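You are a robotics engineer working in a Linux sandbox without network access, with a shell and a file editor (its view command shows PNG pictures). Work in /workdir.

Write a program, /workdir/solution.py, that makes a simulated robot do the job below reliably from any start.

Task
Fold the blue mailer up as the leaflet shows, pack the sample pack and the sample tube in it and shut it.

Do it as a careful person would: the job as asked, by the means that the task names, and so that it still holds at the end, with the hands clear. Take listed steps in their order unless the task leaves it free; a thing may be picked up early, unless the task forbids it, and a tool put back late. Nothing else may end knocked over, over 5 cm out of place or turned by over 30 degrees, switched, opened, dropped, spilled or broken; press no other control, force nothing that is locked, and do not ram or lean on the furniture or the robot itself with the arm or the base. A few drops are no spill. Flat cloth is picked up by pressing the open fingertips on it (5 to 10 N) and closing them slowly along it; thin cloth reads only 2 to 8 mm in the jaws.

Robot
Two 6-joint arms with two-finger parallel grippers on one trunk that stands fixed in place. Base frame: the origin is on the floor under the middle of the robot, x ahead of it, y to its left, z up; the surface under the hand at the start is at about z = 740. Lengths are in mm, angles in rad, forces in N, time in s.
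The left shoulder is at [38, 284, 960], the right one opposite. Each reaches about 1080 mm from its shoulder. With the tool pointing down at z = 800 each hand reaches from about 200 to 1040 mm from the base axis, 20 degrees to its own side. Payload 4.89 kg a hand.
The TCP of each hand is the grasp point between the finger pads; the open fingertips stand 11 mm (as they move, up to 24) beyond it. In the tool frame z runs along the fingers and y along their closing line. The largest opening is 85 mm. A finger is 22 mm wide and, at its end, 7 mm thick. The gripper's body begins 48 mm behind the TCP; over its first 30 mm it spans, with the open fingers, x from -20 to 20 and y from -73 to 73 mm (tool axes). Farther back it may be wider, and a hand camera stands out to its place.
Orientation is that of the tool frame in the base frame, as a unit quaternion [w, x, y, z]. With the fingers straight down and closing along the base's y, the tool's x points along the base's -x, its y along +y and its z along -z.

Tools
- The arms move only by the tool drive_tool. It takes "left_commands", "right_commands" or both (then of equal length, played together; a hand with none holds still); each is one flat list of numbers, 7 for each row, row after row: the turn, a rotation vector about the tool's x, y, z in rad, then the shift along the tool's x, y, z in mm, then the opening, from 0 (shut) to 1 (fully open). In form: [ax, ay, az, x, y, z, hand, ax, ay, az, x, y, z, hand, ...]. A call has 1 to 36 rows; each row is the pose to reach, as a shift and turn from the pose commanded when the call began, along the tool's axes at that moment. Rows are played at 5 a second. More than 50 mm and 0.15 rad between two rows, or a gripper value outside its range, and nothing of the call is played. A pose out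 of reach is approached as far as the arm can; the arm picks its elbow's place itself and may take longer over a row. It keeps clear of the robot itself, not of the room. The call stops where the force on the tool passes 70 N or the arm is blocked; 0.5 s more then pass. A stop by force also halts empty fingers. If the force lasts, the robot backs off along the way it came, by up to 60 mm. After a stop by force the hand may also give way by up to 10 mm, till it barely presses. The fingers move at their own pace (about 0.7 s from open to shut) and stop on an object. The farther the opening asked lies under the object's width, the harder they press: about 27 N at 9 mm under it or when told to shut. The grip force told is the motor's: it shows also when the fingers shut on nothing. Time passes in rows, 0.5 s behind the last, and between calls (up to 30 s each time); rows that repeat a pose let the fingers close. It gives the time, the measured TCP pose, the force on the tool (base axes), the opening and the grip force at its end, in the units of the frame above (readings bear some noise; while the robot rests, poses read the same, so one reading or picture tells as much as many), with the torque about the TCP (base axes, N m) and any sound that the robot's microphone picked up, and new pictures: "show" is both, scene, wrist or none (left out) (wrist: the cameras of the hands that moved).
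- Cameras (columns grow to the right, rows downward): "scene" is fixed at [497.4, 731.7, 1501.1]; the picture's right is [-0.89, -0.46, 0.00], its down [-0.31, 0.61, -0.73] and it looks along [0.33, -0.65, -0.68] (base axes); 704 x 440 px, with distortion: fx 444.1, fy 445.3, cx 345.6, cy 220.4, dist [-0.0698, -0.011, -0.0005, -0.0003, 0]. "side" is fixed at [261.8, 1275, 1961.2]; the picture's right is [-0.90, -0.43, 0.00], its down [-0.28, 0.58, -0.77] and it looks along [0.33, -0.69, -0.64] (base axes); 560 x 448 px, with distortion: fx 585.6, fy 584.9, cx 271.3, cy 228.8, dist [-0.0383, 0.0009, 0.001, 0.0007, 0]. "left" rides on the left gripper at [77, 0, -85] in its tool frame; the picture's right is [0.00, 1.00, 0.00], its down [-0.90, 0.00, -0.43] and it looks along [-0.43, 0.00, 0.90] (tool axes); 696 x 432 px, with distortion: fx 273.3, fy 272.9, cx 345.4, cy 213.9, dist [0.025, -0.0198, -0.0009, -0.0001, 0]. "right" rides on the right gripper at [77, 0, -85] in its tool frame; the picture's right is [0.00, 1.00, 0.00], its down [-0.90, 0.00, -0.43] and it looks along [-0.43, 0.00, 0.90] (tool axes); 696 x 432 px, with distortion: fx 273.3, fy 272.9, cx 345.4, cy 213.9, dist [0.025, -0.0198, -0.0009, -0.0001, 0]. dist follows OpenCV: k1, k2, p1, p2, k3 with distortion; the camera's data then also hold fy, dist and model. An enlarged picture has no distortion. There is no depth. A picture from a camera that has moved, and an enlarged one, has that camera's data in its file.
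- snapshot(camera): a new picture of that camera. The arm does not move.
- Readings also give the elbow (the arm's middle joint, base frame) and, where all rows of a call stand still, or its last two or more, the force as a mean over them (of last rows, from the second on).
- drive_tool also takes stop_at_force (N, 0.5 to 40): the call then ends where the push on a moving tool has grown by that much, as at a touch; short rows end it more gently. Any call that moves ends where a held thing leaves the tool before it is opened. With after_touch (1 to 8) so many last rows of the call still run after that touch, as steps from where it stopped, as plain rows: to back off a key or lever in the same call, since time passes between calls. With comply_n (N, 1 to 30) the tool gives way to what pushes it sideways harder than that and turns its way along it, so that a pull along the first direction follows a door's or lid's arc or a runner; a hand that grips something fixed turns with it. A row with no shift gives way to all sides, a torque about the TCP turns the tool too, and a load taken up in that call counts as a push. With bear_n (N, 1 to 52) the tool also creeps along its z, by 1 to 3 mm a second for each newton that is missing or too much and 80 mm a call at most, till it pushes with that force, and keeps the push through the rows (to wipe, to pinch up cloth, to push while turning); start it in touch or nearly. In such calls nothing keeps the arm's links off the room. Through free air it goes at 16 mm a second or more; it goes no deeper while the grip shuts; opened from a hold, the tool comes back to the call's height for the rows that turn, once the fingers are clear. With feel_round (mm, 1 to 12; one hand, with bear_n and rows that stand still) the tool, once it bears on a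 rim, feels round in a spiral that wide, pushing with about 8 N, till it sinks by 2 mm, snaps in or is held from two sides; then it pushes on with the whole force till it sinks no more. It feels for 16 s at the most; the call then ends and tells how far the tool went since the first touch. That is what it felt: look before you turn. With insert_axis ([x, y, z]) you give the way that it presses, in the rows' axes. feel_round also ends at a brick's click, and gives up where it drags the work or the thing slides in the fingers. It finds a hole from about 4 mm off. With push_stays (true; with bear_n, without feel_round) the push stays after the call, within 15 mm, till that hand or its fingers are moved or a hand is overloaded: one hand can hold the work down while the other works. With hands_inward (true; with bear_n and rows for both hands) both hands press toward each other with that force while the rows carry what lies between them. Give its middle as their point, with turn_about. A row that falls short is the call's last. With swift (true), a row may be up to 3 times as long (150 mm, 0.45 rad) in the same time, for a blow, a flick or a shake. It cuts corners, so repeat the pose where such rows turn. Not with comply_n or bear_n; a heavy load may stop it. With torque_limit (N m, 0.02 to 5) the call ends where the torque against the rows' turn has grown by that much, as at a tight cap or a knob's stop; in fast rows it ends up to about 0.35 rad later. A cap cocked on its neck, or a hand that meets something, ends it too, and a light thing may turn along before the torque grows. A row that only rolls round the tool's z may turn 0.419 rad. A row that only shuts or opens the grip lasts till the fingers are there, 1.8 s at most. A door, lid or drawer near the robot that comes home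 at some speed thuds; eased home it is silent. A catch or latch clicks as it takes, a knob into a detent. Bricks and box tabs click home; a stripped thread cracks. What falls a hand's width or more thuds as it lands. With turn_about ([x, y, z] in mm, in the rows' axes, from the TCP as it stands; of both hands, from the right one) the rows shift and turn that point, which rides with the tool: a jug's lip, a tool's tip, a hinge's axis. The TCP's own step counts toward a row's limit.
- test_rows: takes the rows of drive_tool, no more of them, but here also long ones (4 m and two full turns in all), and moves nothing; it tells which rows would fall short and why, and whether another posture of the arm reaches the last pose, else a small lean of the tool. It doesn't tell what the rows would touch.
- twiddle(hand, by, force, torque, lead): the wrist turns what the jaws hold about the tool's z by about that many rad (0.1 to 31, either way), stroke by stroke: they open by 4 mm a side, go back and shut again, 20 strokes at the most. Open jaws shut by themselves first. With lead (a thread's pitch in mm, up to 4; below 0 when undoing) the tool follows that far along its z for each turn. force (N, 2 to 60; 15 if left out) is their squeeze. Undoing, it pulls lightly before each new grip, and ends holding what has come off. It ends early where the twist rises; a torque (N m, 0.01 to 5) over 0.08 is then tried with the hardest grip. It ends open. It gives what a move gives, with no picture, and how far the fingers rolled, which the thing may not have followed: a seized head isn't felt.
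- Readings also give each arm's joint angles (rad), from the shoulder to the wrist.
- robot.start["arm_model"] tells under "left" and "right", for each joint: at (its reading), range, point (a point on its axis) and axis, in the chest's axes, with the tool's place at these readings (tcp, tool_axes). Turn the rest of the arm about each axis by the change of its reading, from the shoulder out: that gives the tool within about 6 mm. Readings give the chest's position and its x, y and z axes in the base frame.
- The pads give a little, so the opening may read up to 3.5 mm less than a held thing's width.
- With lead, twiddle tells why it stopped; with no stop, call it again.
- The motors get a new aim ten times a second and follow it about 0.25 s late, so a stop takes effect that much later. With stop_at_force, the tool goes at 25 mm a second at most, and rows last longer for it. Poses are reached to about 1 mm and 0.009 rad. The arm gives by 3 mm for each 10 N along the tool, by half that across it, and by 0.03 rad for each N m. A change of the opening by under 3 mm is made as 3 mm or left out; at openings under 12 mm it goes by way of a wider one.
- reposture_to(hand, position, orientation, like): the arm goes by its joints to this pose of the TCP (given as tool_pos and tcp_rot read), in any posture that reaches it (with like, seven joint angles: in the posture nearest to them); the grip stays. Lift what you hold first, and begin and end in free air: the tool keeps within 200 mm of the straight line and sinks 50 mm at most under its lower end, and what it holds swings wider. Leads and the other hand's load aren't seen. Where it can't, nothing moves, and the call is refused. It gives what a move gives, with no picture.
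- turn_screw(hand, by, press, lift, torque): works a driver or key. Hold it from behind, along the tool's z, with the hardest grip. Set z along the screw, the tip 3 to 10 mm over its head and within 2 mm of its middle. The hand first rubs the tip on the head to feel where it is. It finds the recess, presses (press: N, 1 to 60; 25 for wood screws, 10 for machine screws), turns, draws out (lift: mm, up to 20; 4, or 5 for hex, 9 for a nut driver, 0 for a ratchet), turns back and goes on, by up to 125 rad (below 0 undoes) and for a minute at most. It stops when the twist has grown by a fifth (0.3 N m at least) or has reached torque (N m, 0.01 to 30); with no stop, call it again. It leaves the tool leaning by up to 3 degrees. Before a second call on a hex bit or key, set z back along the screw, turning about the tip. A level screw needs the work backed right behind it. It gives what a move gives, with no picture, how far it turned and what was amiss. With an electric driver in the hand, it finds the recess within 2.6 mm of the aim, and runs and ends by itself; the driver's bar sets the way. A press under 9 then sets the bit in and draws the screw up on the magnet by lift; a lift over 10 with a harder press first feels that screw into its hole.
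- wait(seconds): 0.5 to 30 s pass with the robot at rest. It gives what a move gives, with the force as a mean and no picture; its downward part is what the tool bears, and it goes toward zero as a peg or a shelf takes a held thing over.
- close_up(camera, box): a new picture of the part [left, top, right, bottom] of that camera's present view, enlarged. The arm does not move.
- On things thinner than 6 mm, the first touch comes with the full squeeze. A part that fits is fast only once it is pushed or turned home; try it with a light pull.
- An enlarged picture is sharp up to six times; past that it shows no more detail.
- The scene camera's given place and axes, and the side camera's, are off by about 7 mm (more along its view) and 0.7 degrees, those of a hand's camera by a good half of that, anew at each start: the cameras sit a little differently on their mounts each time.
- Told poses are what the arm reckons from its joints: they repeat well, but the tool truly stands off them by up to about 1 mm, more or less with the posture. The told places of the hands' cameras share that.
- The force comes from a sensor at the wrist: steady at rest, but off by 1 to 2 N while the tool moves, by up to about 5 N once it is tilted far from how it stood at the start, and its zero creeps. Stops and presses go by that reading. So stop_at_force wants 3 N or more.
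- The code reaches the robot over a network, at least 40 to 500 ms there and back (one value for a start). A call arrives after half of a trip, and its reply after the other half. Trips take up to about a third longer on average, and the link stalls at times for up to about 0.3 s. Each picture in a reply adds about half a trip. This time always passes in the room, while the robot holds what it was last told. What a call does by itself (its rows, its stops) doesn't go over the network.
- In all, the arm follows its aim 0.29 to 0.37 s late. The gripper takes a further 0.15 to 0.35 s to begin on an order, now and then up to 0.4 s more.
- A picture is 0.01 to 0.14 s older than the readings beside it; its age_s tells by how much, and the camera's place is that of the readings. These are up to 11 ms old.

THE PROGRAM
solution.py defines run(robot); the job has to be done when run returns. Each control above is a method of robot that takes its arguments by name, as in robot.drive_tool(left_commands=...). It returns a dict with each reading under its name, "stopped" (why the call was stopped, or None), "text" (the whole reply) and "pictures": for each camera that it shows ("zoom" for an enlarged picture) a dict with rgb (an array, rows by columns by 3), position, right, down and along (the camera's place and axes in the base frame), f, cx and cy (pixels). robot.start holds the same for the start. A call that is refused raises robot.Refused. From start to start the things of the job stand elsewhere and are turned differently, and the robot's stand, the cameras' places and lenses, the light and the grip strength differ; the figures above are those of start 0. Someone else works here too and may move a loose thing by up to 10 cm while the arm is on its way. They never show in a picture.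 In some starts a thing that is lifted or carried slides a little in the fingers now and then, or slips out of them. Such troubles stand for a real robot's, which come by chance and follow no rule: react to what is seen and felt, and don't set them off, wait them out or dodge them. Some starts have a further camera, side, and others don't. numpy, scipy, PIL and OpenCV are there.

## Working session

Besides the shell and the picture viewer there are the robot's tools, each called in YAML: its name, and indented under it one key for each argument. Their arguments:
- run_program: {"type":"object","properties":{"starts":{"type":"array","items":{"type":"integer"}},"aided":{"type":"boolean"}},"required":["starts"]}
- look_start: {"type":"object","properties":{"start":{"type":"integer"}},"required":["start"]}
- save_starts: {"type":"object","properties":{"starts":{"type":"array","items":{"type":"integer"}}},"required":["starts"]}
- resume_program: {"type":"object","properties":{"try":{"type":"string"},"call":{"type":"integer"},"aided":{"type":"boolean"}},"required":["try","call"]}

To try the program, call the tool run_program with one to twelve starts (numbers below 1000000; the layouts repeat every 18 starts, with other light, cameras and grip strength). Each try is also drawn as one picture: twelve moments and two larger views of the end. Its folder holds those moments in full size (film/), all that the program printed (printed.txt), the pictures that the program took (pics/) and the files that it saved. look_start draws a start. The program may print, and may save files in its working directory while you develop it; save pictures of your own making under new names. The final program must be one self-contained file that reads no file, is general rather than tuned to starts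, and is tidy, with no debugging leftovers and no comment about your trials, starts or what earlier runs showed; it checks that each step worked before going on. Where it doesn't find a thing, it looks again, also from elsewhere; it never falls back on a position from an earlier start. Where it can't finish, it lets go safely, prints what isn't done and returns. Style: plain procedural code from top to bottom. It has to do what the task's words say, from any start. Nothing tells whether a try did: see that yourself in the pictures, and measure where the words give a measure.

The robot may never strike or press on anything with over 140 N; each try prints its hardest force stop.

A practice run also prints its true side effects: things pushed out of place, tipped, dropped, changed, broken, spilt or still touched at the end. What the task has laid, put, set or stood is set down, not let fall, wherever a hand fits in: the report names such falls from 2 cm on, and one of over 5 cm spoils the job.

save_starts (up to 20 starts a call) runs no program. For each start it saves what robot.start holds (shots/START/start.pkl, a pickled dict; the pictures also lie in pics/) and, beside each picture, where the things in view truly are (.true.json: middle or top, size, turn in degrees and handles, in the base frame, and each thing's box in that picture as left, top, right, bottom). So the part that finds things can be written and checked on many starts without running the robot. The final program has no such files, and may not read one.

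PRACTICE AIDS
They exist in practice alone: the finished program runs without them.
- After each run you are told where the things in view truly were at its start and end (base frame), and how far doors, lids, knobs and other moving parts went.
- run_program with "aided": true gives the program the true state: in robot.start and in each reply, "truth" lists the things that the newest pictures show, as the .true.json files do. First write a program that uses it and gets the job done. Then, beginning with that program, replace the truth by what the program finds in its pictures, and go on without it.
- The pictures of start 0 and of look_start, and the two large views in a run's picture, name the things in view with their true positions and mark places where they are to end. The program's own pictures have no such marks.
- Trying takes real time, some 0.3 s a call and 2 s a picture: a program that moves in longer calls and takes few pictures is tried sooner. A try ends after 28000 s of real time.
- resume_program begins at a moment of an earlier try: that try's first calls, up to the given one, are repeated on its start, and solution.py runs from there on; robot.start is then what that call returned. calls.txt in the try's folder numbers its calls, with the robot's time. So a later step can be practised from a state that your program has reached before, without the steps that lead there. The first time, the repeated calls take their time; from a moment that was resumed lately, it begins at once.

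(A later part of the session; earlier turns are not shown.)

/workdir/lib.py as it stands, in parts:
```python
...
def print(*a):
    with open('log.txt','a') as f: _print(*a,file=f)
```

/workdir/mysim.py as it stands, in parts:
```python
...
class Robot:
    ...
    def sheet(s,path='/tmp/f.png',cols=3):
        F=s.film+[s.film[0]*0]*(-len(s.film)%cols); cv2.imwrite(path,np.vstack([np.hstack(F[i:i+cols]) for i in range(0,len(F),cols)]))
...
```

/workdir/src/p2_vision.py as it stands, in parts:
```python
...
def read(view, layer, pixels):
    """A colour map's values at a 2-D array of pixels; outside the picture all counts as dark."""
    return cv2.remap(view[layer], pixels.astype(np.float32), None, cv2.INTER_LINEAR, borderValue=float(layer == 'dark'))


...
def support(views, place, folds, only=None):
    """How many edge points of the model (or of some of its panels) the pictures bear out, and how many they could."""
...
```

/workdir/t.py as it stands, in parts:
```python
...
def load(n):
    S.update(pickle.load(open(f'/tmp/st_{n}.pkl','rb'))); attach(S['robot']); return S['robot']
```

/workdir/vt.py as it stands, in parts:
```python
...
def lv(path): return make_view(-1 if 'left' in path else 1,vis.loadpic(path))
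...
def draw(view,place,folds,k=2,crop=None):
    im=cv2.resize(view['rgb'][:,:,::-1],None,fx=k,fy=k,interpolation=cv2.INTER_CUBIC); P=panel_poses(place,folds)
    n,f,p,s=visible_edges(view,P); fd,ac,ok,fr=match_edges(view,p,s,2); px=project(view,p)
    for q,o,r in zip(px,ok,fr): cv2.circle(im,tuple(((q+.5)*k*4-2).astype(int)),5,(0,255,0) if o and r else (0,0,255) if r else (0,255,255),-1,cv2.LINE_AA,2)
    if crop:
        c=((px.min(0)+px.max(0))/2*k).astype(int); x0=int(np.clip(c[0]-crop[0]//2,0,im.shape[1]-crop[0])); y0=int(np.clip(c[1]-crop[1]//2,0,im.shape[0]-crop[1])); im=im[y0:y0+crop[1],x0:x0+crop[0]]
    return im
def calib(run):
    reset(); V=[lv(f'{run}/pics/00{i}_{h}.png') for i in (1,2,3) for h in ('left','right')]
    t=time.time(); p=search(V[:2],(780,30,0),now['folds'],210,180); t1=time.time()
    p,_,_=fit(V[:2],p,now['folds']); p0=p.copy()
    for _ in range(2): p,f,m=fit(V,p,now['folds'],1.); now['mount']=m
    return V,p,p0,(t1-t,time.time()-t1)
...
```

```bash
cd /workdir; for s in 0 12 15 16 22 27; do echo $s; ls runs/026_start$s/pics | grep png | tr '\n' ' '; echo; done; ls runs/025_start16/pics | grep png | tr '\n' ' '; python3 - <<'E'
import json,glob
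for i in range(18):
    t={}
    for f in glob.glob(f'/workdir/shots/{i}/pics/*.true.json'):
        d=json.load(open(f))
        d=d if isinstance(d,list) else d.get('things',d)
        for x in d: t[x['name']]=x
    print(i,[(n[:14],[round(v) for v in t[n].get('centre',t[n].get('top'))[:2]],t[n].get('yaw')) for n in t if n in('blue mailer','sample pack','sample tube') ], [n for n in t if not n.startswith('blue') and not n.startswith('sample')])
E
```

```text
0
000_left.png 000_right.png 000_scene.png 000_side.png 001_left.png 001_right.png 002_left.png 002_right.png 003_left.png 003_right.png 006_right.png 009_right.png 017_right.png 024_left.png 027_left.png 035_left.png 
12
000_left.png 000_right.png 000_scene.png 000_side.png 001_left.png 001_right.png 002_left.png 002_right.png 004_left.png 004_right.png 007_right.png 010_right.png 018_right.png 024_left.png 027_left.png 035_left.png 
15
000_left.png 000_right.png 000_scene.png 000_side.png 001_left.png 001_right.png 002_left.png 002_right.png 003_left.png 003_right.png 006_right.png 009_right.png 017_right.png 024_left.png 026_left.png 035_left.png 
16
000_left.png 000_right.png 000_scene.png 000_side.png 001_left.png 001_right.png 002_left.png 002_right.png 003_left.png 003_right.png 006_right.png 009_right.png 017_right.png 024_left.png 027_left.png 035_left.png 
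22
000_left.png 000_right.png 000_scene.png 000_side.png 001_left.png 001_right.png 002_left.png 002_right.png 003_left.png 003_right.png 006_right.png 009_right.png 018_right.png 024_left.png 027_left.png 036_left.png 
27
000_left.png 000_right.png 000_scene.png 000_side.png 001_left.png 001_right.png 002_left.png 002_right.png 004_left.png 004_right.png 007_right.png 009_right.png 018_right.png 024_left.png 027_left.png 035_left.png 
196_scene.png 199_left.png 199_right.png 199_scene.png 204_scene.png 206_scene.png 208_scene.png 210_scene.png 212_scene.png 219_scene.png 222_scene.png 228_left.png 228_right.png 228_scene.png 234_scene.png 236_scene.png 240_left.png 240_right.png 240_scene.png 246_scene.png 248_scene.png 252_left.png 252_right.png 252_scene.png 253_scene.png 254_right.png 258_right.png 260_scene.png 263_scene.png 265_left.png 265_right.png 265_scene.png 266_scene.png 267_left.png 270_left.png 272_scene.png 275_scene.png 277_left.png 277_right.png 277_scene.png 282_scene.png 284_scene.png 288_scene.png 294_scene.png 298_scene.png 301_scene.png 303_scene.png 305_scene.png 308_scene.png 309_scene.png 310_zoom.png 312_left.png 312_right.png 312_scene.png 314_left.png 314_right.png 314_scene.png 315_zoom.png 0 [('blue mailer', [823, 76], 140.0), ('sample pack', [708, 411], 123.0), ('sample tube', [944, -314], 65.0)] []
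1 [('blue mailer', [729, 58], -114.0), ('sample pack', [698, 376], 166.0), ('sample tube', [756, -350], -64.0)] []
2 [('blue mailer', [760, 2], -63.0), ('sample pack', [717, 403], 158.0), ('sample tube', [766, -338], -49.0)] []
3 [('blue mailer', [759, 23], -63.0), ('sample pack', [705, 383], -156.0), ('sample tube', [782, -297], 141.0)] []
4 [('blue mailer', [820, 30], 32.0), ('sample pack', [808, 428], -172.0), ('sample tube', [747, -313], -56.0)] []
5 [('blue mailer', [718, -52], -96.0), ('sample pack', [843, 305], -1.0), ('sample tube', [859, -289], 163.0)] []
6 [('blue mailer', [702, 147], -75.0), ('sample pack', [741, 554], 171.0), ('sample tube', [762, -258], 56.0)] []
7 [('blue mailer', [750, -47], -61.0), ('sample pack', [866, 358], -140.0), ('sample tube', [890, -383], 91.0)] []
8 [('blue mailer', [746, -67], -55.0), ('sample pack', [794, 280], 130.0), ('sample tube', [814, -353], -37.0)] []
9 [('blue mailer', [726, 102], -64.0), ('sample pack', [744, 337], 90.0), ('sample tube', [740, -263], 1.0)] []
10 [('blue mailer', [721, 0], -73.0), ('sample pack', [896, 341], -80.0), ('sample tube', [814, -311], 15.0)] []
11 [('blue mailer', [717, -78], -83.0), ('sample pack', [826, 311], 167.0), ('sample tube', [782, -349], -178.0)] []
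12 [('blue mailer', [758, -5], -115.0), ('sample pack', [780, 306], 178.0), ('sample tube', [969, -342], 23.0)] []
13 [('blue mailer', [762, 68], -54.0), ('sample pack', [739, 453], 16.0), ('sample tube', [777, -278], -114.0)] []
14 [('blue mailer', [769, 3], -131.0), ('sample pack', [897, 361], 41.0), ('sample tube', [747, -311], 110.0)] []
15 [('blue mailer', [710, 154], -101.0), ('sample pack', [914, 525], 30.0), ('sample tube', [782, -155], 119.0)] []
16 [('blue mailer', [704, 94], -87.0), ('sample pack', [906, 374], 177.0), ('sample tube', [719, -324], -150.0)] []
17 [('blue mailer', [713, -33], -95.0), ('sample pack', [739, 266], -25.0), ('sample tube', [945, -298], -164.0)] []
```

```bash
cd /workdir; python3 - <<'E'
s=open('vt.py').read()
s=s.replace("""V=[lv(f'{run}/pics/00{i}_{h}.png') for i in (1,2,3) for h in ('left','right')]""","""N=[p[:-9] for p in sorted(glob.glob(f'{run}/pics/*_left.png'))][1:4]; V=[lv(f'{n}_{h}.png') for n in N for h in ('left','right')]""")
open('vt.py','w').write(s)
E
python3 vt.py; cat runs/025_start16/log.txt | cut -c1-200 | tail -120
```

```text
16 [-2.75  0.56  0.6 ] [0.5  0.45 0.43] [-1.55  2.07  2.2  -0.16  0.06  0.21] [-0.21  1.8  -4.99 -0.14  0.06 -0.09] (np.int64(1440), np.int64(1468)) [3.11 0.82]
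0 [-3.64 -5.45 -0.77] [-0.32 -0.08 -0.21] [ 2.95 -0.39  1.42 -0.35  0.13 -0.35] [ 5.23 -0.59 -5.83 -0.01  0.57  0.02] (np.int64(1468), np.int64(1507)) [3.2  0.83]
12 [ 1.45 -1.18 -0.42] [ 1.63 -0.31  0.06] [-1.33 -2.89  1.85  0.34  0.15 -0.05] [-1.36  1.19 -3.64 -0.14  0.17 -0.27] (np.int64(1498), np.int64(1543)) [3.36 0.88]
15 [-4.71  2.58 -0.39] [-0.57  0.67 -0.24] [ 1.64 -0.2   0.56 -0.29 -0.25  0.12] [-1.44  2.63 -0.25 -0.26 -0.21 -0.1 ] (np.int64(1452), np.int64(1486)) [3.38 0.66]
22 [-4.85 -2.09  0.42] [0.89 0.11 0.04] [ 1.02  1.39 -0.33 -0.61  0.39  0.18] [-1.11  3.82  9.47 -0.3   0.07 -0.05] (np.int64(1438), np.int64(1480)) [2.98 0.59]
27 [1.29 2.8  0.23] [ 0.34 -0.01  0.23] [-0.59 -3.39 -4.33 -0.2  -0.05  0.18] [ 1.05  2.22  5.54 -0.04 -0.25 -0.32] (np.int64(1469), np.int64(1514)) [2.63 0.93]
restored 0.14
[1] 304.7 start: ([661.0, -2.0], -90.0, 0) rfe=89 rbe=91 fw=90 bw=90 lwt=94 row=44 rwt=52 liw=86 low=90 lfe=90 | lF=[0, 0, -1] w=0 rF=[1, -2, 13] w=24 e=5
[4] 311.4 L done: ([661.0, -2.0], -90.0, 0)  | lF=[1, 0, -1] w=85 rF=[0, 0, -1] w=85 e=1
   items [('sample pack', [906.0, 374.0, 749.0], 177.0, 0), ('sample tube', [719.0, -324.0, 748.0], -150.0, 0)]
[7] 319.4 outer up: ([661.0, -1.0], -90.0, 0) row=88 | lF=[-2, -5, 15] w=25 rF=[1, 0, 0] w=85 e=6
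[9] 320.6 over: ([661.0, -1.0], -90.0, 0)  | lF=[-2, -5, 14] w=25 rF=[1, 0, -1] w=53 e=6
[11] 322.2 over: ([661.0, -1.0], -90.0, 0) rwt=65 riw=2 rfe=91 | lF=[-2, -5, 14] w=25 rF=[1, 1, -1] w=43 e=6
[13] 323.8 over: ([661.0, 0.0], -90.0, 0) rwt=82 riw=5 row=90 | lF=[-1, -5, 15] w=24 rF=[0, 2, 1] w=37 e=6
[15] 325.6 inner down: ([661.0, 0.0], -90.0, 0) rwt=100 riw=45 | lF=[-1, -5, 15] w=24 rF=[0, 1, 4] w=27 e=6
[17] 327.4 low: ([661.0, 0.0], -90.0, 0) riw=58 | lF=[-1, -5, 15] w=25 rF=[-2, 0, 2] w=30 e=6
[18] 329.4 close: ([662.0, -1.0], -90.0, 0) riw=64 rwt=98 | lF=[-1, -4, 15] w=24 rF=[-3, -1, 2] w=26 e=6
[19] 331.2 close: ([662.0, -1.0], -90.0, 0) riw=88 rwt=80 | lF=[0, -3, 14] w=24 rF=[-1, 1, 4] w=20 e=6
[20] 333.0 close: ([662.0, -1.0], -90.0, 0) riw=99 rwt=74 | lF=[0, -3, 15] w=24 rF=[-1, 1, 5] w=16 e=6
  STOP stopped in row 2 (right hand): the held thing left the tool; the commanded pose is now the measured one
[22] 336.2 close: ([662.0, -1.0], -90.0, 0) riw=110 rwt=69 | lF=[0, -1, 14] w=24 rF=[0, 1, 0] w=10 e=6
[24] 338.9 pinched: ([662.0, -1.0], -90.0, 0)  | lF=[-1, -1, 14] w=24 rF=[-1, 0, 0] w=10 e=6
[27] 341.8 open: ([662.0, -1.0], -90.0, 0)  | lF=[-1, 0, 13] w=24 rF=[0, 0, -1] w=24 e=6
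[30] 345.8 pressed: ([662.0, -1.0], -90.0, 0)  | lF=[0, 1, 13] w=24 rF=[3, -5, 26] w=0 e=11
[33] 351.9 box: ([662.0, -1.0], -90.0, 0)  | lF=[0, 1, -1] w=85 rF=[0, 0, 0] w=85 e=2
   items [('sample pack', [906.0, 374.0, 749.0], 177.0, 0), ('sample tube', [719.0, -324.0, 748.0], -150.0, 0)]
[36] 359.7 wing -1 72: ([662.0, -1.0], -90.0, 0) llw=61 lid=8 | lF=[-3, 3, -2] w=0 rF=[2, -3, 13] w=25 e=6
[39] 362.6 straddled: ([662.0, -1.0], -90.0, 0) llw=145 lid=-1 | lF=[-2, -1, -2] w=32 rF=[2, -2, 13] w=25 e=6
[41] 364.2 pinched: ([662.0, -1.0], -90.0, 0) llw=172 lid=0 | lF=[-1, 1, 0] w=8 rF=[2, -2, 13] w=25 e=6
[43] 370.5 free: ([662.0, -1.0], -90.0, 0) llw=100 | lF=[0, 0, -2] w=44 rF=[3, -2, 13] w=25 e=6
[45] 374.8 wing L: ([662.0, -1.0], -90.0, 0)  | lF=[0, 1, -1] w=85 rF=[0, 0, -1] w=85 e=1
   items [('sample pack', [906.0, 374.0, 749.0], 177.0, 0), ('sample tube', [719.0, -324.0, 748.0], -150.0, 0)]
[48] 382.6 wing 1 72: ([652.0, -1.0], -98.0, 0) rlw=16 lid=9 | lF=[-3, -5, 12] w=26 rF=[7, 5, 2] w=0 e=5
[51] 386.2 straddled: ([646.0, -2.0], -104.0, 0) rlw=6 lid=11 | lF=[-3, -5, 10] w=25 rF=[4, 3, 0] w=32 e=4
[53] 387.8 pinched: ([646.0, -2.0], -104.0, 0) lid=6 | lF=[-3, -4, 10] w=25 rF=[1, 1, 0] w=10 e=4
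[55] 394.2 free: ([645.0, -6.0], -108.0, 0) rlw=4 lid=1 | lF=[0, -3, 9] w=24 rF=[0, 0, -1] w=44 e=3
[57] 398.7 wings: ([645.0, -6.0], -108.0, 0)  | lF=[0, 0, -1] w=85 rF=[0, 1, 0] w=85 e=2
   items [('sample pack', [906.0, 374.0, 749.0], 177.0, 0), ('sample tube', [719.0, -324.0, 748.0], -150.0, 0)]
[58] 401.4 hover: ([645.0, -6.0], -108.0, 0)  | lF=[0, 1, -1] w=85 rF=[0, 0, 0] w=85 e=2
  STOP stopped in row 2 (right hand): the held thing left the tool; the commanded pose is now the measured one
[61] 407.1 gripped: ([645.0, -6.0], -108.0, 0)  | lF=[0, 1, -1] w=85 rF=[-2, 2, 4] w=25 e=1
   w 25.2 0.6
[62] 408.8 lifted: ([645.0, -6.0], -108.0, 0)  | lF=[0, 0, -1] w=85 rF=[-1, 1, 0] w=21 e=1
[64] 412.7 over: ([645.0, -6.0], -108.0, 0)  | lF=[0, 0, -1] w=85 rF=[0, -1, 1] w=21 e=1
[65] 414.6 down: ([645.0, -6.0], -108.0, 0)  | lF=[0, 0, -1] w=85 rF=[0, 0, 1] w=21 e=1
[67] 416.2 released: ([645.0, -6.0], -108.0, 0)  | lF=[0, 0, -1] w=85 rF=[0, 0, 0] w=33 e=1
[68] 419.0 out: ([645.0, -6.0], -108.0, 0)  | lF=[0, 1, -1] w=85 rF=[-1, -1, 0] w=33 e=2
[69] 421.4 tube in: ([645.0, -6.0], -108.0, 0)  | lF=[0, 0, -1] w=85 rF=[0, 0, 0] w=85 e=1
   items [('sample pack', [906.0, 374.0, 749.0], 177.0, 0), ('sample tube', [763.0, -306.0, 748.0], -150.0, 0)]
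[70] 424.6 hover: ([645.0, -6.0], -108.0, 0)  | lF=[1, -1, -1] w=85 rF=[0, 0, 0] w=85 e=1
[72] 428.1 gripped: ([645.0, -6.0], -108.0, 0)  | lF=[1, 0, -1] w=51 rF=[-1, 0, 0] w=85 e=1
   w 51.2 14.9
[73] 430.1 lifted: ([645.0, -6.0], -108.0, 0)  | lF=[1, 0, -1] w=51 rF=[0, 0, 0] w=85 e=1
[75] 434.5 over: ([645.0, -6.0], -108.0, 0)  | lF=[1, 0, -1] w=51 rF=[0, 0, -1] w=85 e=1
[76] 436.3 down: ([645.0, -6.0], -108.0, 0)  | lF=[0, 0, -1] w=51 rF=[0, 0, -1] w=85 e=1
[78] 437.5 released: ([645.0, -6.0], -108.0, 0)  | lF=[1, 0, 0] w=59 rF=[0, 0, 0] w=85 e=1
[79] 440.3 out: ([645.0, -6.0], -108.0, 0)  | lF=[1, 0, -1] w=59 rF=[0, 0, -1] w=85 e=1
[80] 444.9 pack in: ([645.0, -6.0], -108.0, 0)  | lF=[0, 0, -2] w=85 rF=[0, 0, 0] w=85 e=1
   items [('sample pack', [639.0, 17.0, 752.0], -108.0, 0), ('sample tube', [763.0, -306.0, 748.0], -150.0, 0)]
[82] 450.2 rim: ([645.0, -6.0], -108.0, 0)  | lF=[0, -2, 12] w=40 rF=[0, 0, 0] w=30 e=5
[85] 453.2 tuck gripped: ([645.0, -6.0], -108.0, 0) lid=-2 | lF=[0, -2, 12] w=40 rF=[0, 1, 0] w=3 e=5
[87] 456.9 tuck bent: ([647.0, -8.0], -107.0, 0) tf=94 lid=1 | lF=[1, 0, 11] w=40 rF=[3, -5, 2] w=3 e=5
[91] 462.3 tuck free: ([647.0, -7.0], -107.0, 0) tf=47 | lF=[0, 0, 11] w=40 rF=[1, -2, 0] w=30 e=5
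[92] 465.4 above: ([647.0, -7.0], -107.0, 0)  | lF=[0, -1, 12] w=40 rF=[0, 1, 0] w=48 e=5
[93] 467.5 (2, 55, 48, 0): ([647.0, -7.0], -107.0, 0) tf=54 lid=3 riw=108 | lF=[0, -1, 11] w=40 rF=[0, 1, 1] w=48 e=5
[94] 468.6 (5, 70, 48, 0): ([647.0, -7.0], -107.0, 0) tf=68 lid=6 | lF=[0, -1, 11] w=40 rF=[1, 1, 2] w=48 e=5
[95] 469.8 (10, 85, 48, 0): ([647.0, -7.0], -107.0, 0) tf=82 lid=11 | lF=[0, -1, 11] w=40 rF=[0, 1, 4] w=48 e=5
[97] 471.2 (20, 95, 48, 0): ([647.0, -7.0], -107.0, 0) tf=92 lid=19 rlw=-1 rwt=71 | lF=[0, 0, 11] w=40 rF=[1, 1, 5] w=49 e=5
[98] 473.0 (35, 102, 46, 5): ([647.0, -7.0], -107.0, 0) tf=100 lid=30 rlw=-12 riw=106 | lF=[0, -1, 11] w=40 rF=[0, 0, 5] w=46 e=5
  STOP stopped in row 3 (right hand): the held thing left the tool; the commanded pose is now the measured one
[101] 475.8 (48, 107, 43, 14): ([647.0, -7.0], -107.0, 0) tf=102 lid=46 rlw=-23 | lF=[-1, -1, 10] w=40 rF=[2, -2, 4] w=44 e=5
[102] 477.2 (57, 109, 42, 22): ([647.0, -7.0], -107.0, 0) tf=104 lid=56 rlw=-28 | lF=[-1, -1, 10] w=40 rF=[0, -3, 4] w=42 e=5
[104] 478.3 (63, 109, 42, 28): ([647.0, -7.0], -107.0, 0) lid=62 rlw=-31 | lF=[-1, -1, 10] w=40 rF=[0, -2, 4] w=42 e=5
[106] 479.5 (68, 107, 43, 31): ([647.0, -7.0], -107.0, 0) lid=67 rlw=-33 | lF=[-1, 0, 10] w=40 rF=[1, -2, 5] w=42 e=5
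[108] 482.5 shut: ([647.0, -7.0], -107.0, 0) tf=90 lid=89 | lF=[-1, -1, 10] w=40 rF=[1, -1, 7] w=68 e=5
[111] 487.8 let go: ([647.0, -7.0], -107.0, 0) rlw=-43 | lF=[-1, -1, 10] w=40 rF=[0, -1, 1] w=66 e=5
[114] 495.0 end: ([647.0, -7.0], -107.0, 0)  | lF=[0, 0, -1] w=85 rF=[0, 0, 0] w=85 e=1
   items [('sample pack', [640.0, 15.0, 752.0], -107.0, 0), ('sample tube', [763.0, -306.0, 748.0], -150.0, 0)]
[115] 507.1 end2: ([647.0, -7.0], -107.0, 0)  | lF=[0, 0, -1] w=85 rF=[0, 0, 0] w=85 e=2
   items [('sample pack', [640.0, 15.0, 752.0], -107.0, 0), ('sample tube', [763.0, -306.0, 748.0], -150.0, 0)]
```

```bash
cd /workdir; cat > vt2.py <<'E'
from vt import *
np.set_printoptions(precision=1,suppress=True,linewidth=200)
V,p,p0,t=calib('runs/026_start16'); mount=dict(now['mount'])
L,R='left ','right '
base={n:0. for n in CREASES}
def F(**k):
    f=dict(base)
    for n in CREASES:
        sh=''.join(w[0] for w in n.split()) if ' ' in n else n
        if sh in k: f[n]=k[sh]
    return f
box=dict(fw=90,bw=90,lfe=90,lbe=90,rfe=90,rbe=90,low=90,lwt=90,liw=90)
cases={199:((661,-2,-90),F(**box,row=44,rwt=52,riw=3)),228:((662,-1,-90),F(**box,row=90,rwt=90,riw=90)),240:((662,-1,-90),F(**box,row=90,rwt=90,riw=90,lw=100)),
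 252:((645,-6,-108),F(**box,row=90,rwt=90,riw=90,lw=100)),277:((645,-6,-108),F(**box,row=90,rwt=90,riw=90,lw=100)),312:((647,-7,-107),F(**box,row=90,rwt=90,riw=90,lw=90,lid=89,tuck=90,rw=-43))}
ims=[]
for n,(tr,f) in cases.items():
    W=[lv(f'runs/025_start16/pics/{n}_{h}.png') for h in ('left','right')]
    for c in CREASES: now['play'][c]=0 if ('left' in c and 'wing' not in c and 1) else 5
    t=time.time(); p,g,_=fit(W,np.array(tr)+(4,-4,2),f)
    print(n,p-tr,{k:round(v) for k,v in g.items() if abs(v-f[k])>1},support(W,p,g),round(time.time()-t,2))
    if n in(199,228,277): ims+=[draw(w,p,g,crop=(760,600)) for w in W]
vis.sheet(ims,'/tmp/w.png',2)
E
python3 vt2.py
```

```text
199 [0.3 0.5 0.1] {'back wall': 89, 'lid': 3, 'tuck': 2, 'right front ear': 87, 'right outer wall': 41, 'right wall top': 54} (np.int64(659), np.int64(755)) 0.1
228 [0.9 0.6 0.1] {'back wall': 89, 'lid': 2, 'tuck': 1, 'right front ear': 85, 'right back ear': 85} (np.int64(620), np.int64(702)) 0.1
240 [1.3 0.4 0.2] {'front wall': 89, 'tuck': 2, 'left wing': 99, 'right front ear': 84, 'right back ear': 86} (np.int64(636), np.int64(724)) 0.1
252 [-0.1  1.4  0. ] {'lid': 2, 'tuck': 2, 'left wing': 99, 'right front ear': 85, 'right back ear': 85, 'right wing': 4, 'right outer wall': 88, 'right wall top': 94, 'right inner wall': 93} (np.int64(546), np.int64(665)) 0.09
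277 [0.5 0.7 0.1] {'lid': 2, 'tuck': 2, 'left wing': 99, 'right front ear': 85, 'right back ear': 85, 'right wing': 4, 'right wall top': 93, 'right inner wall': 93} (np.int64(649), np.int64(735)) 0.1
312 [ 0.3 -0.4 -0.4] {'lid': 90, 'tuck': 86, 'right front ear': 85, 'right back ear': 86, 'right outer wall': 92} (np.int64(581), np.int64(659)) 0.09
```

View /tmp/w.png

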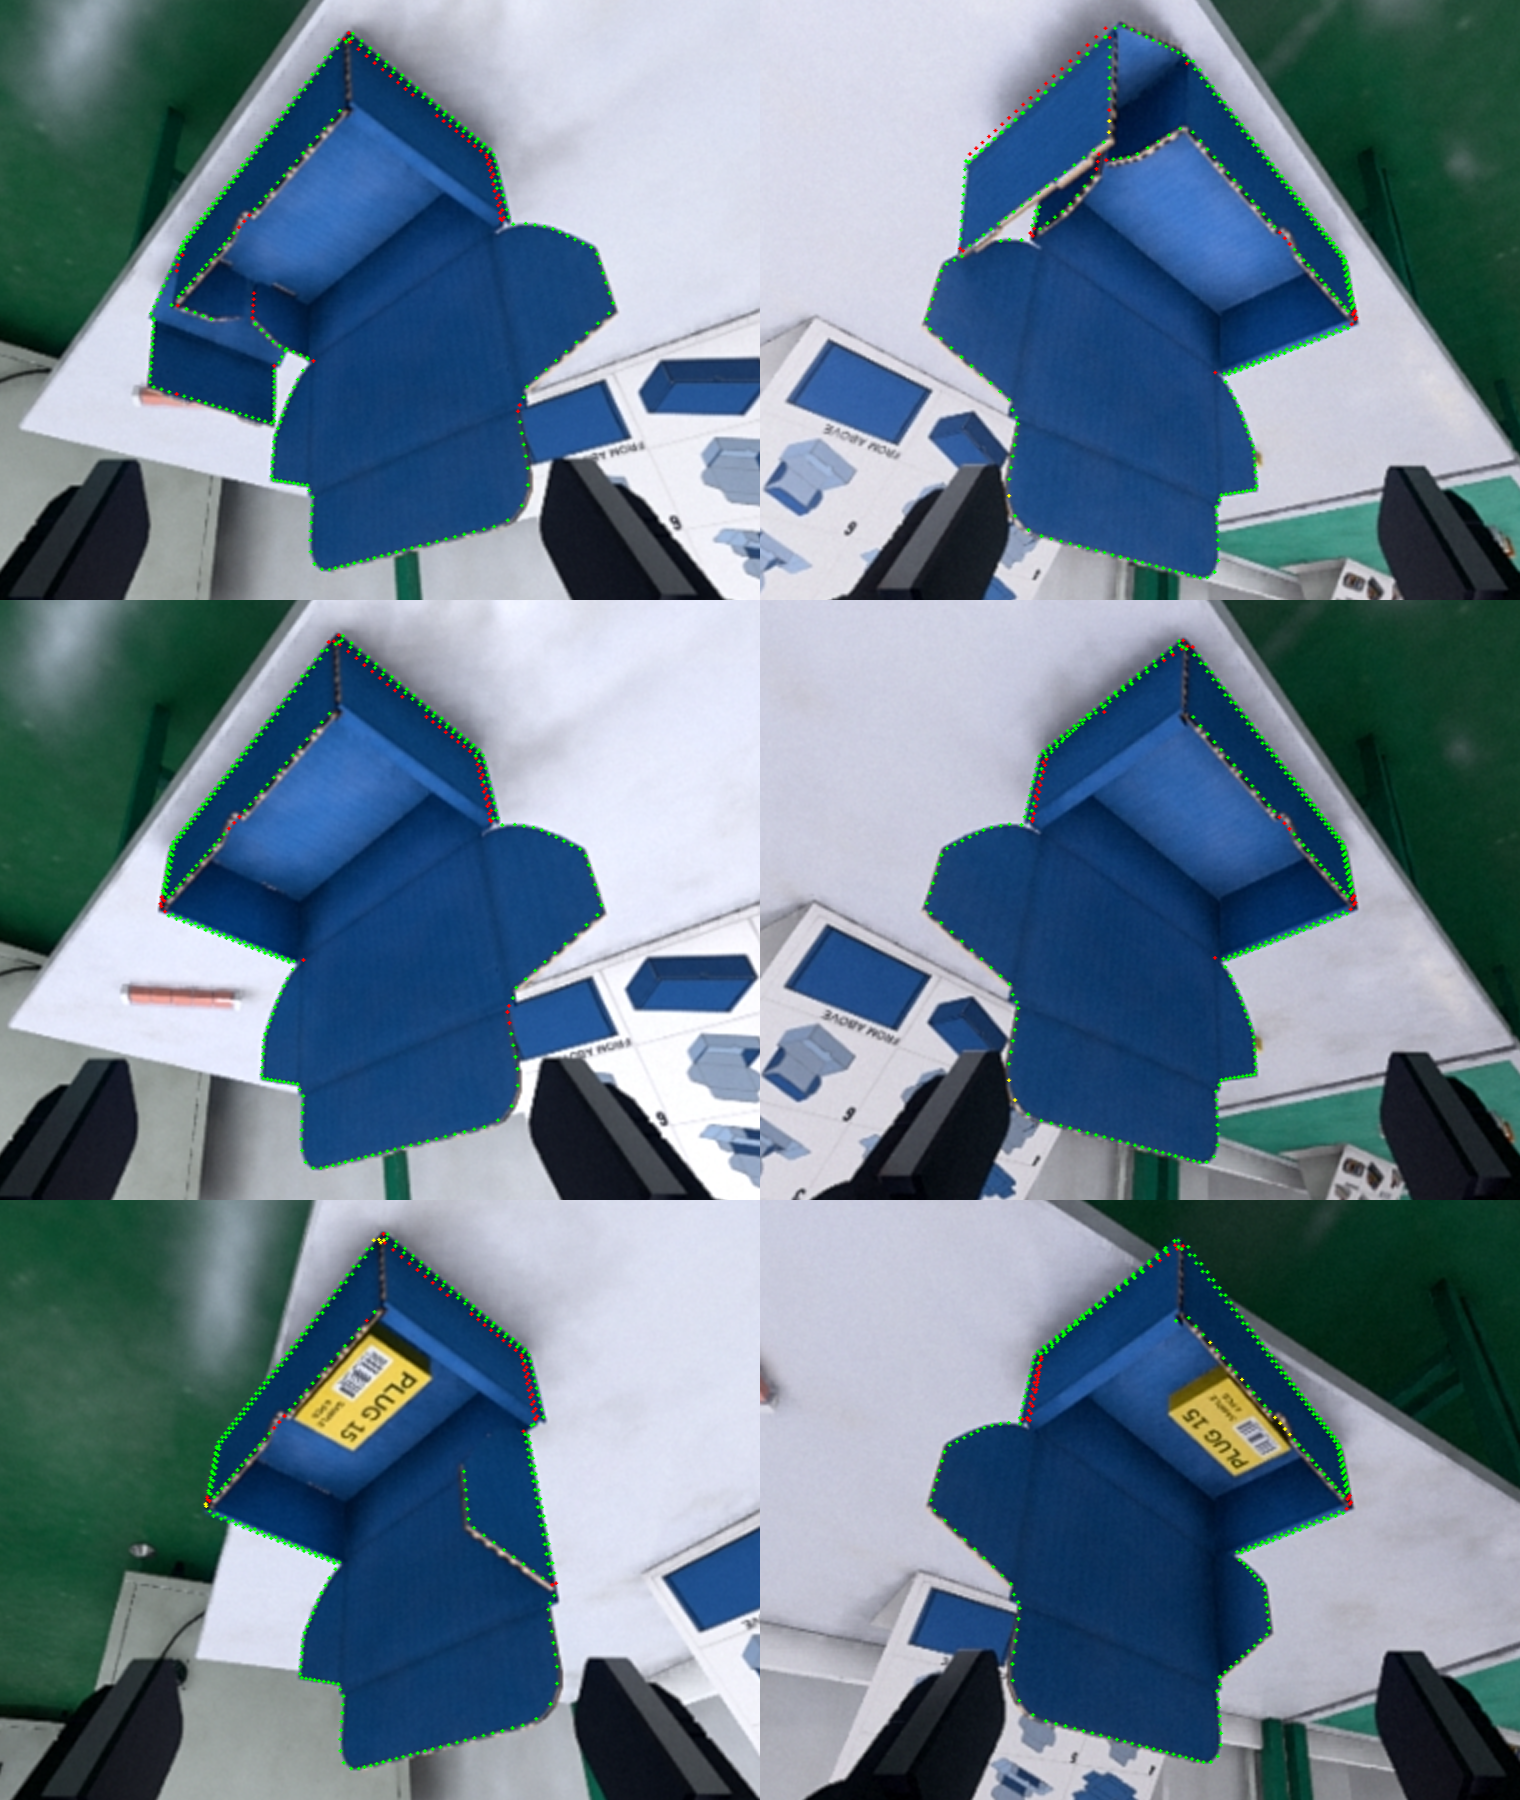

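```bash
cd /workdir; cat runs/026_start12/log.txt | cut -c1-190; ls runs/026_start12/pics | head -20; cat runs/026_start12/calls.txt | head -12 | cut -c1-150; python3 - <<'E'
import vis
P=[f'runs/026_start12/pics/{n}.png' for n in ('001_left','001_right','007_right','010_right','018_right','027_left')]
vis.sheet(P,'/tmp/w.png',2)
E
```

```text
{'blue mailer': ([758.0, -5.0, 741.0], -115.0), 'sample pack': ([780.0, 306.0, 749.0], 178.0), 'sample tube': ([969.0, -342.0, 748.0], 23.0)}
  6.5 B ([758.0, -5.0, 741.0], -115.0, 0) tcp [691.7, -176.1, 1031.9] F [0.8, 0.1, -1.2] w 85.2 0.1 []
  8.8 C ([758.0, -5.0, 741.0], -115.0, 0) tcp [818.2, -207.2, 1039.8] F [0.2, -0.3, -0.4] w 85.2 0.0 []
  15.8 220 ([969.0, -342.0, 748.0], 23.0, 0) tcp [942.4, -341.3, 976.5] F [0.2, -0.1, 0.1] w 85.2 0.0 ['right hand out of reach, approached as far as the arm can: row 10 (row 10: joint 3 at 
  17.8 150 ([969.0, -342.0, 748.0], 23.0, 0) tcp [942.6, -341.5, 915.8] F [-0.3, -0.2, 0.2] w 52.4 0.0 []
  19.1 100 ([969.0, -342.0, 748.0], 23.0, 0) tcp [942.6, -341.3, 865.9] F [0.4, 0.0, -0.7] w 52.4 0.1 []
  20.3 60 ([969.0, -342.0, 748.0], 23.0, 0) tcp [943.2, -341.4, 826.1] F [0.1, -0.3, -0.1] w 52.4 0.2 []
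  21.4 30 ([969.0, -342.0, 748.0], 23.0, 0) tcp [943.3, -341.2, 796.6] F [0.3, -0.3, -0.2] w 52.4 0.0 []
  22.5 down ([969.0, -342.0, 748.0], 23.0, 0) tcp [943.3, -341.2, 773.7] F [-0.6, 0.3, 0.4] w 52.4 0.1 []
  25.1 closed ([966.0, -332.0, 749.0], 22.0, 0) tcp [943.2, -341.1, 773.6] F [-0.3, 0.0, -0.3] w 26.0 23.5 []
  26.3 wait ([966.0, -332.0, 749.0], 22.0, 0) tcp [943.2, -341.1, 773.6] F [-0.1, 0.0, 0.0] w 26.0 23.4 []
  27.4 20 ([965.0, -332.0, 768.0], 22.0, 0) tcp [943.1, -341.3, 793.1] F [-0.3, -0.1, -0.6] w 26.0 23.1 []
  29.1 150 ([965.0, -333.0, 898.0], 22.0, 0) tcp [942.3, -341.8, 923.3] F [-0.4, 0.4, -0.9] w 26.0 23.5 []
  31.4 carried ([965.0, -332.0, 848.0], 22.0, 0) tcp [942.3, -341.2, 872.8] F [0.1, -0.3, -1.4] w 26.0 23.4 []
  36.3 put ([966.0, -333.0, 748.0], 22.0, 0) tcp [942.6, -341.5, 922.5] F [0.1, 0.1, -0.4] w 46.1 0.0 []
  38.2 220 ([780.0, 306.0, 749.0], 178.0, 0) tcp [779.8, 306.0, 971.2] F [0.1, -0.5, -0.5] w 85.2 0.1 []
  39.6 150 ([780.0, 306.0, 749.0], 178.0, 0) tcp [779.8, 306.1, 904.2] F [0.3, 0.0, 0.0] w 78.4 0.1 []
  40.9 100 ([780.0, 306.0, 749.0], 178.0, 0) tcp [779.9, 306.1, 854.4] F [0.4, 0.3, 0.2] w 78.4 0.1 []
  42.0 60 ([780.0, 306.0, 749.0], 178.0, 0) tcp [780.0, 306.3, 813.8] F [0.2, -0.4, -0.7] w 78.4 0.1 []
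  43.1 30 ([780.0, 306.0, 749.0], 178.0, 0) tcp [780.1, 305.9, 784.0] F [0.3, 0.1, 0.1] w 78.4 0.1 []
  44.2 down ([780.0, 306.0, 749.0], 178.0, 0) tcp [780.0, 306.1, 771.0] F [0.2, -0.2, -0.1] w 78.4 0.0 []
  46.8 closed ([780.0, 306.0, 750.0], 178.0, 0) tcp [779.9, 306.0, 771.1] F [0.5, -0.3, 0.3] w 51.2 15.1 []
  48.0 wait ([780.0, 306.0, 750.0], 178.0, 0) tcp [779.9, 306.0, 771.1] F [0.5, -0.3, 0.0] w 51.2 15.3 []
  49.0 20 ([780.0, 306.0, 769.0], 178.0, 0) tcp [779.5, 306.0, 791.2] F [0.2, 0.0, -1.1] w 51.2 15.3 []
  50.7 150 ([780.0, 306.0, 900.0], 178.0, 0) tcp [779.7, 306.1, 920.9] F [0.4, -0.1, -1.6] w 51.2 15.0 []
  53.1 carried ([780.0, 306.0, 850.0], 178.0, 0) tcp [779.4, 306.5, 871.3] F [-0.1, -0.4, -1.7] w 51.2 14.6 []
  58.0 put ([780.0, 306.0, 749.0], 178.0, 0) tcp [779.5, 306.4, 921.0] F [0.0, -0.3, -0.4] w 72.8 0.0 []
  58.0 end ([758.0, -5.0, 741.0], -115.0, 0) tcp [942.3, -341.3, 923.3] F [-0.4, 0.2, -0.9] w 46.1 0.1 []
000_left.json
000_left.png
000_right.json
000_right.png
000_scene.json
000_scene.png
000_side.json
000_side.png
001_left.json
001_left.png
001_right.json
001_right.png
002_left.json
002_left.png
002_right.json
002_right.png
004_left.json
004_left.png
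004_right.json
004_right.png
1 3.8 s drive_tool
2 6.5 s drive_tool
3 8.8 s drive_tool
4 12.5 s drive_tool
5 15.8 s drive_tool
6 17.8 s drive_tool
7 19.1 s drive_tool
8 20.3 s drive_tool
9 21.4 s drive_tool
10 22.5 s drive_tool
11 25.1 s drive_tool
12 26.3 s wait
```

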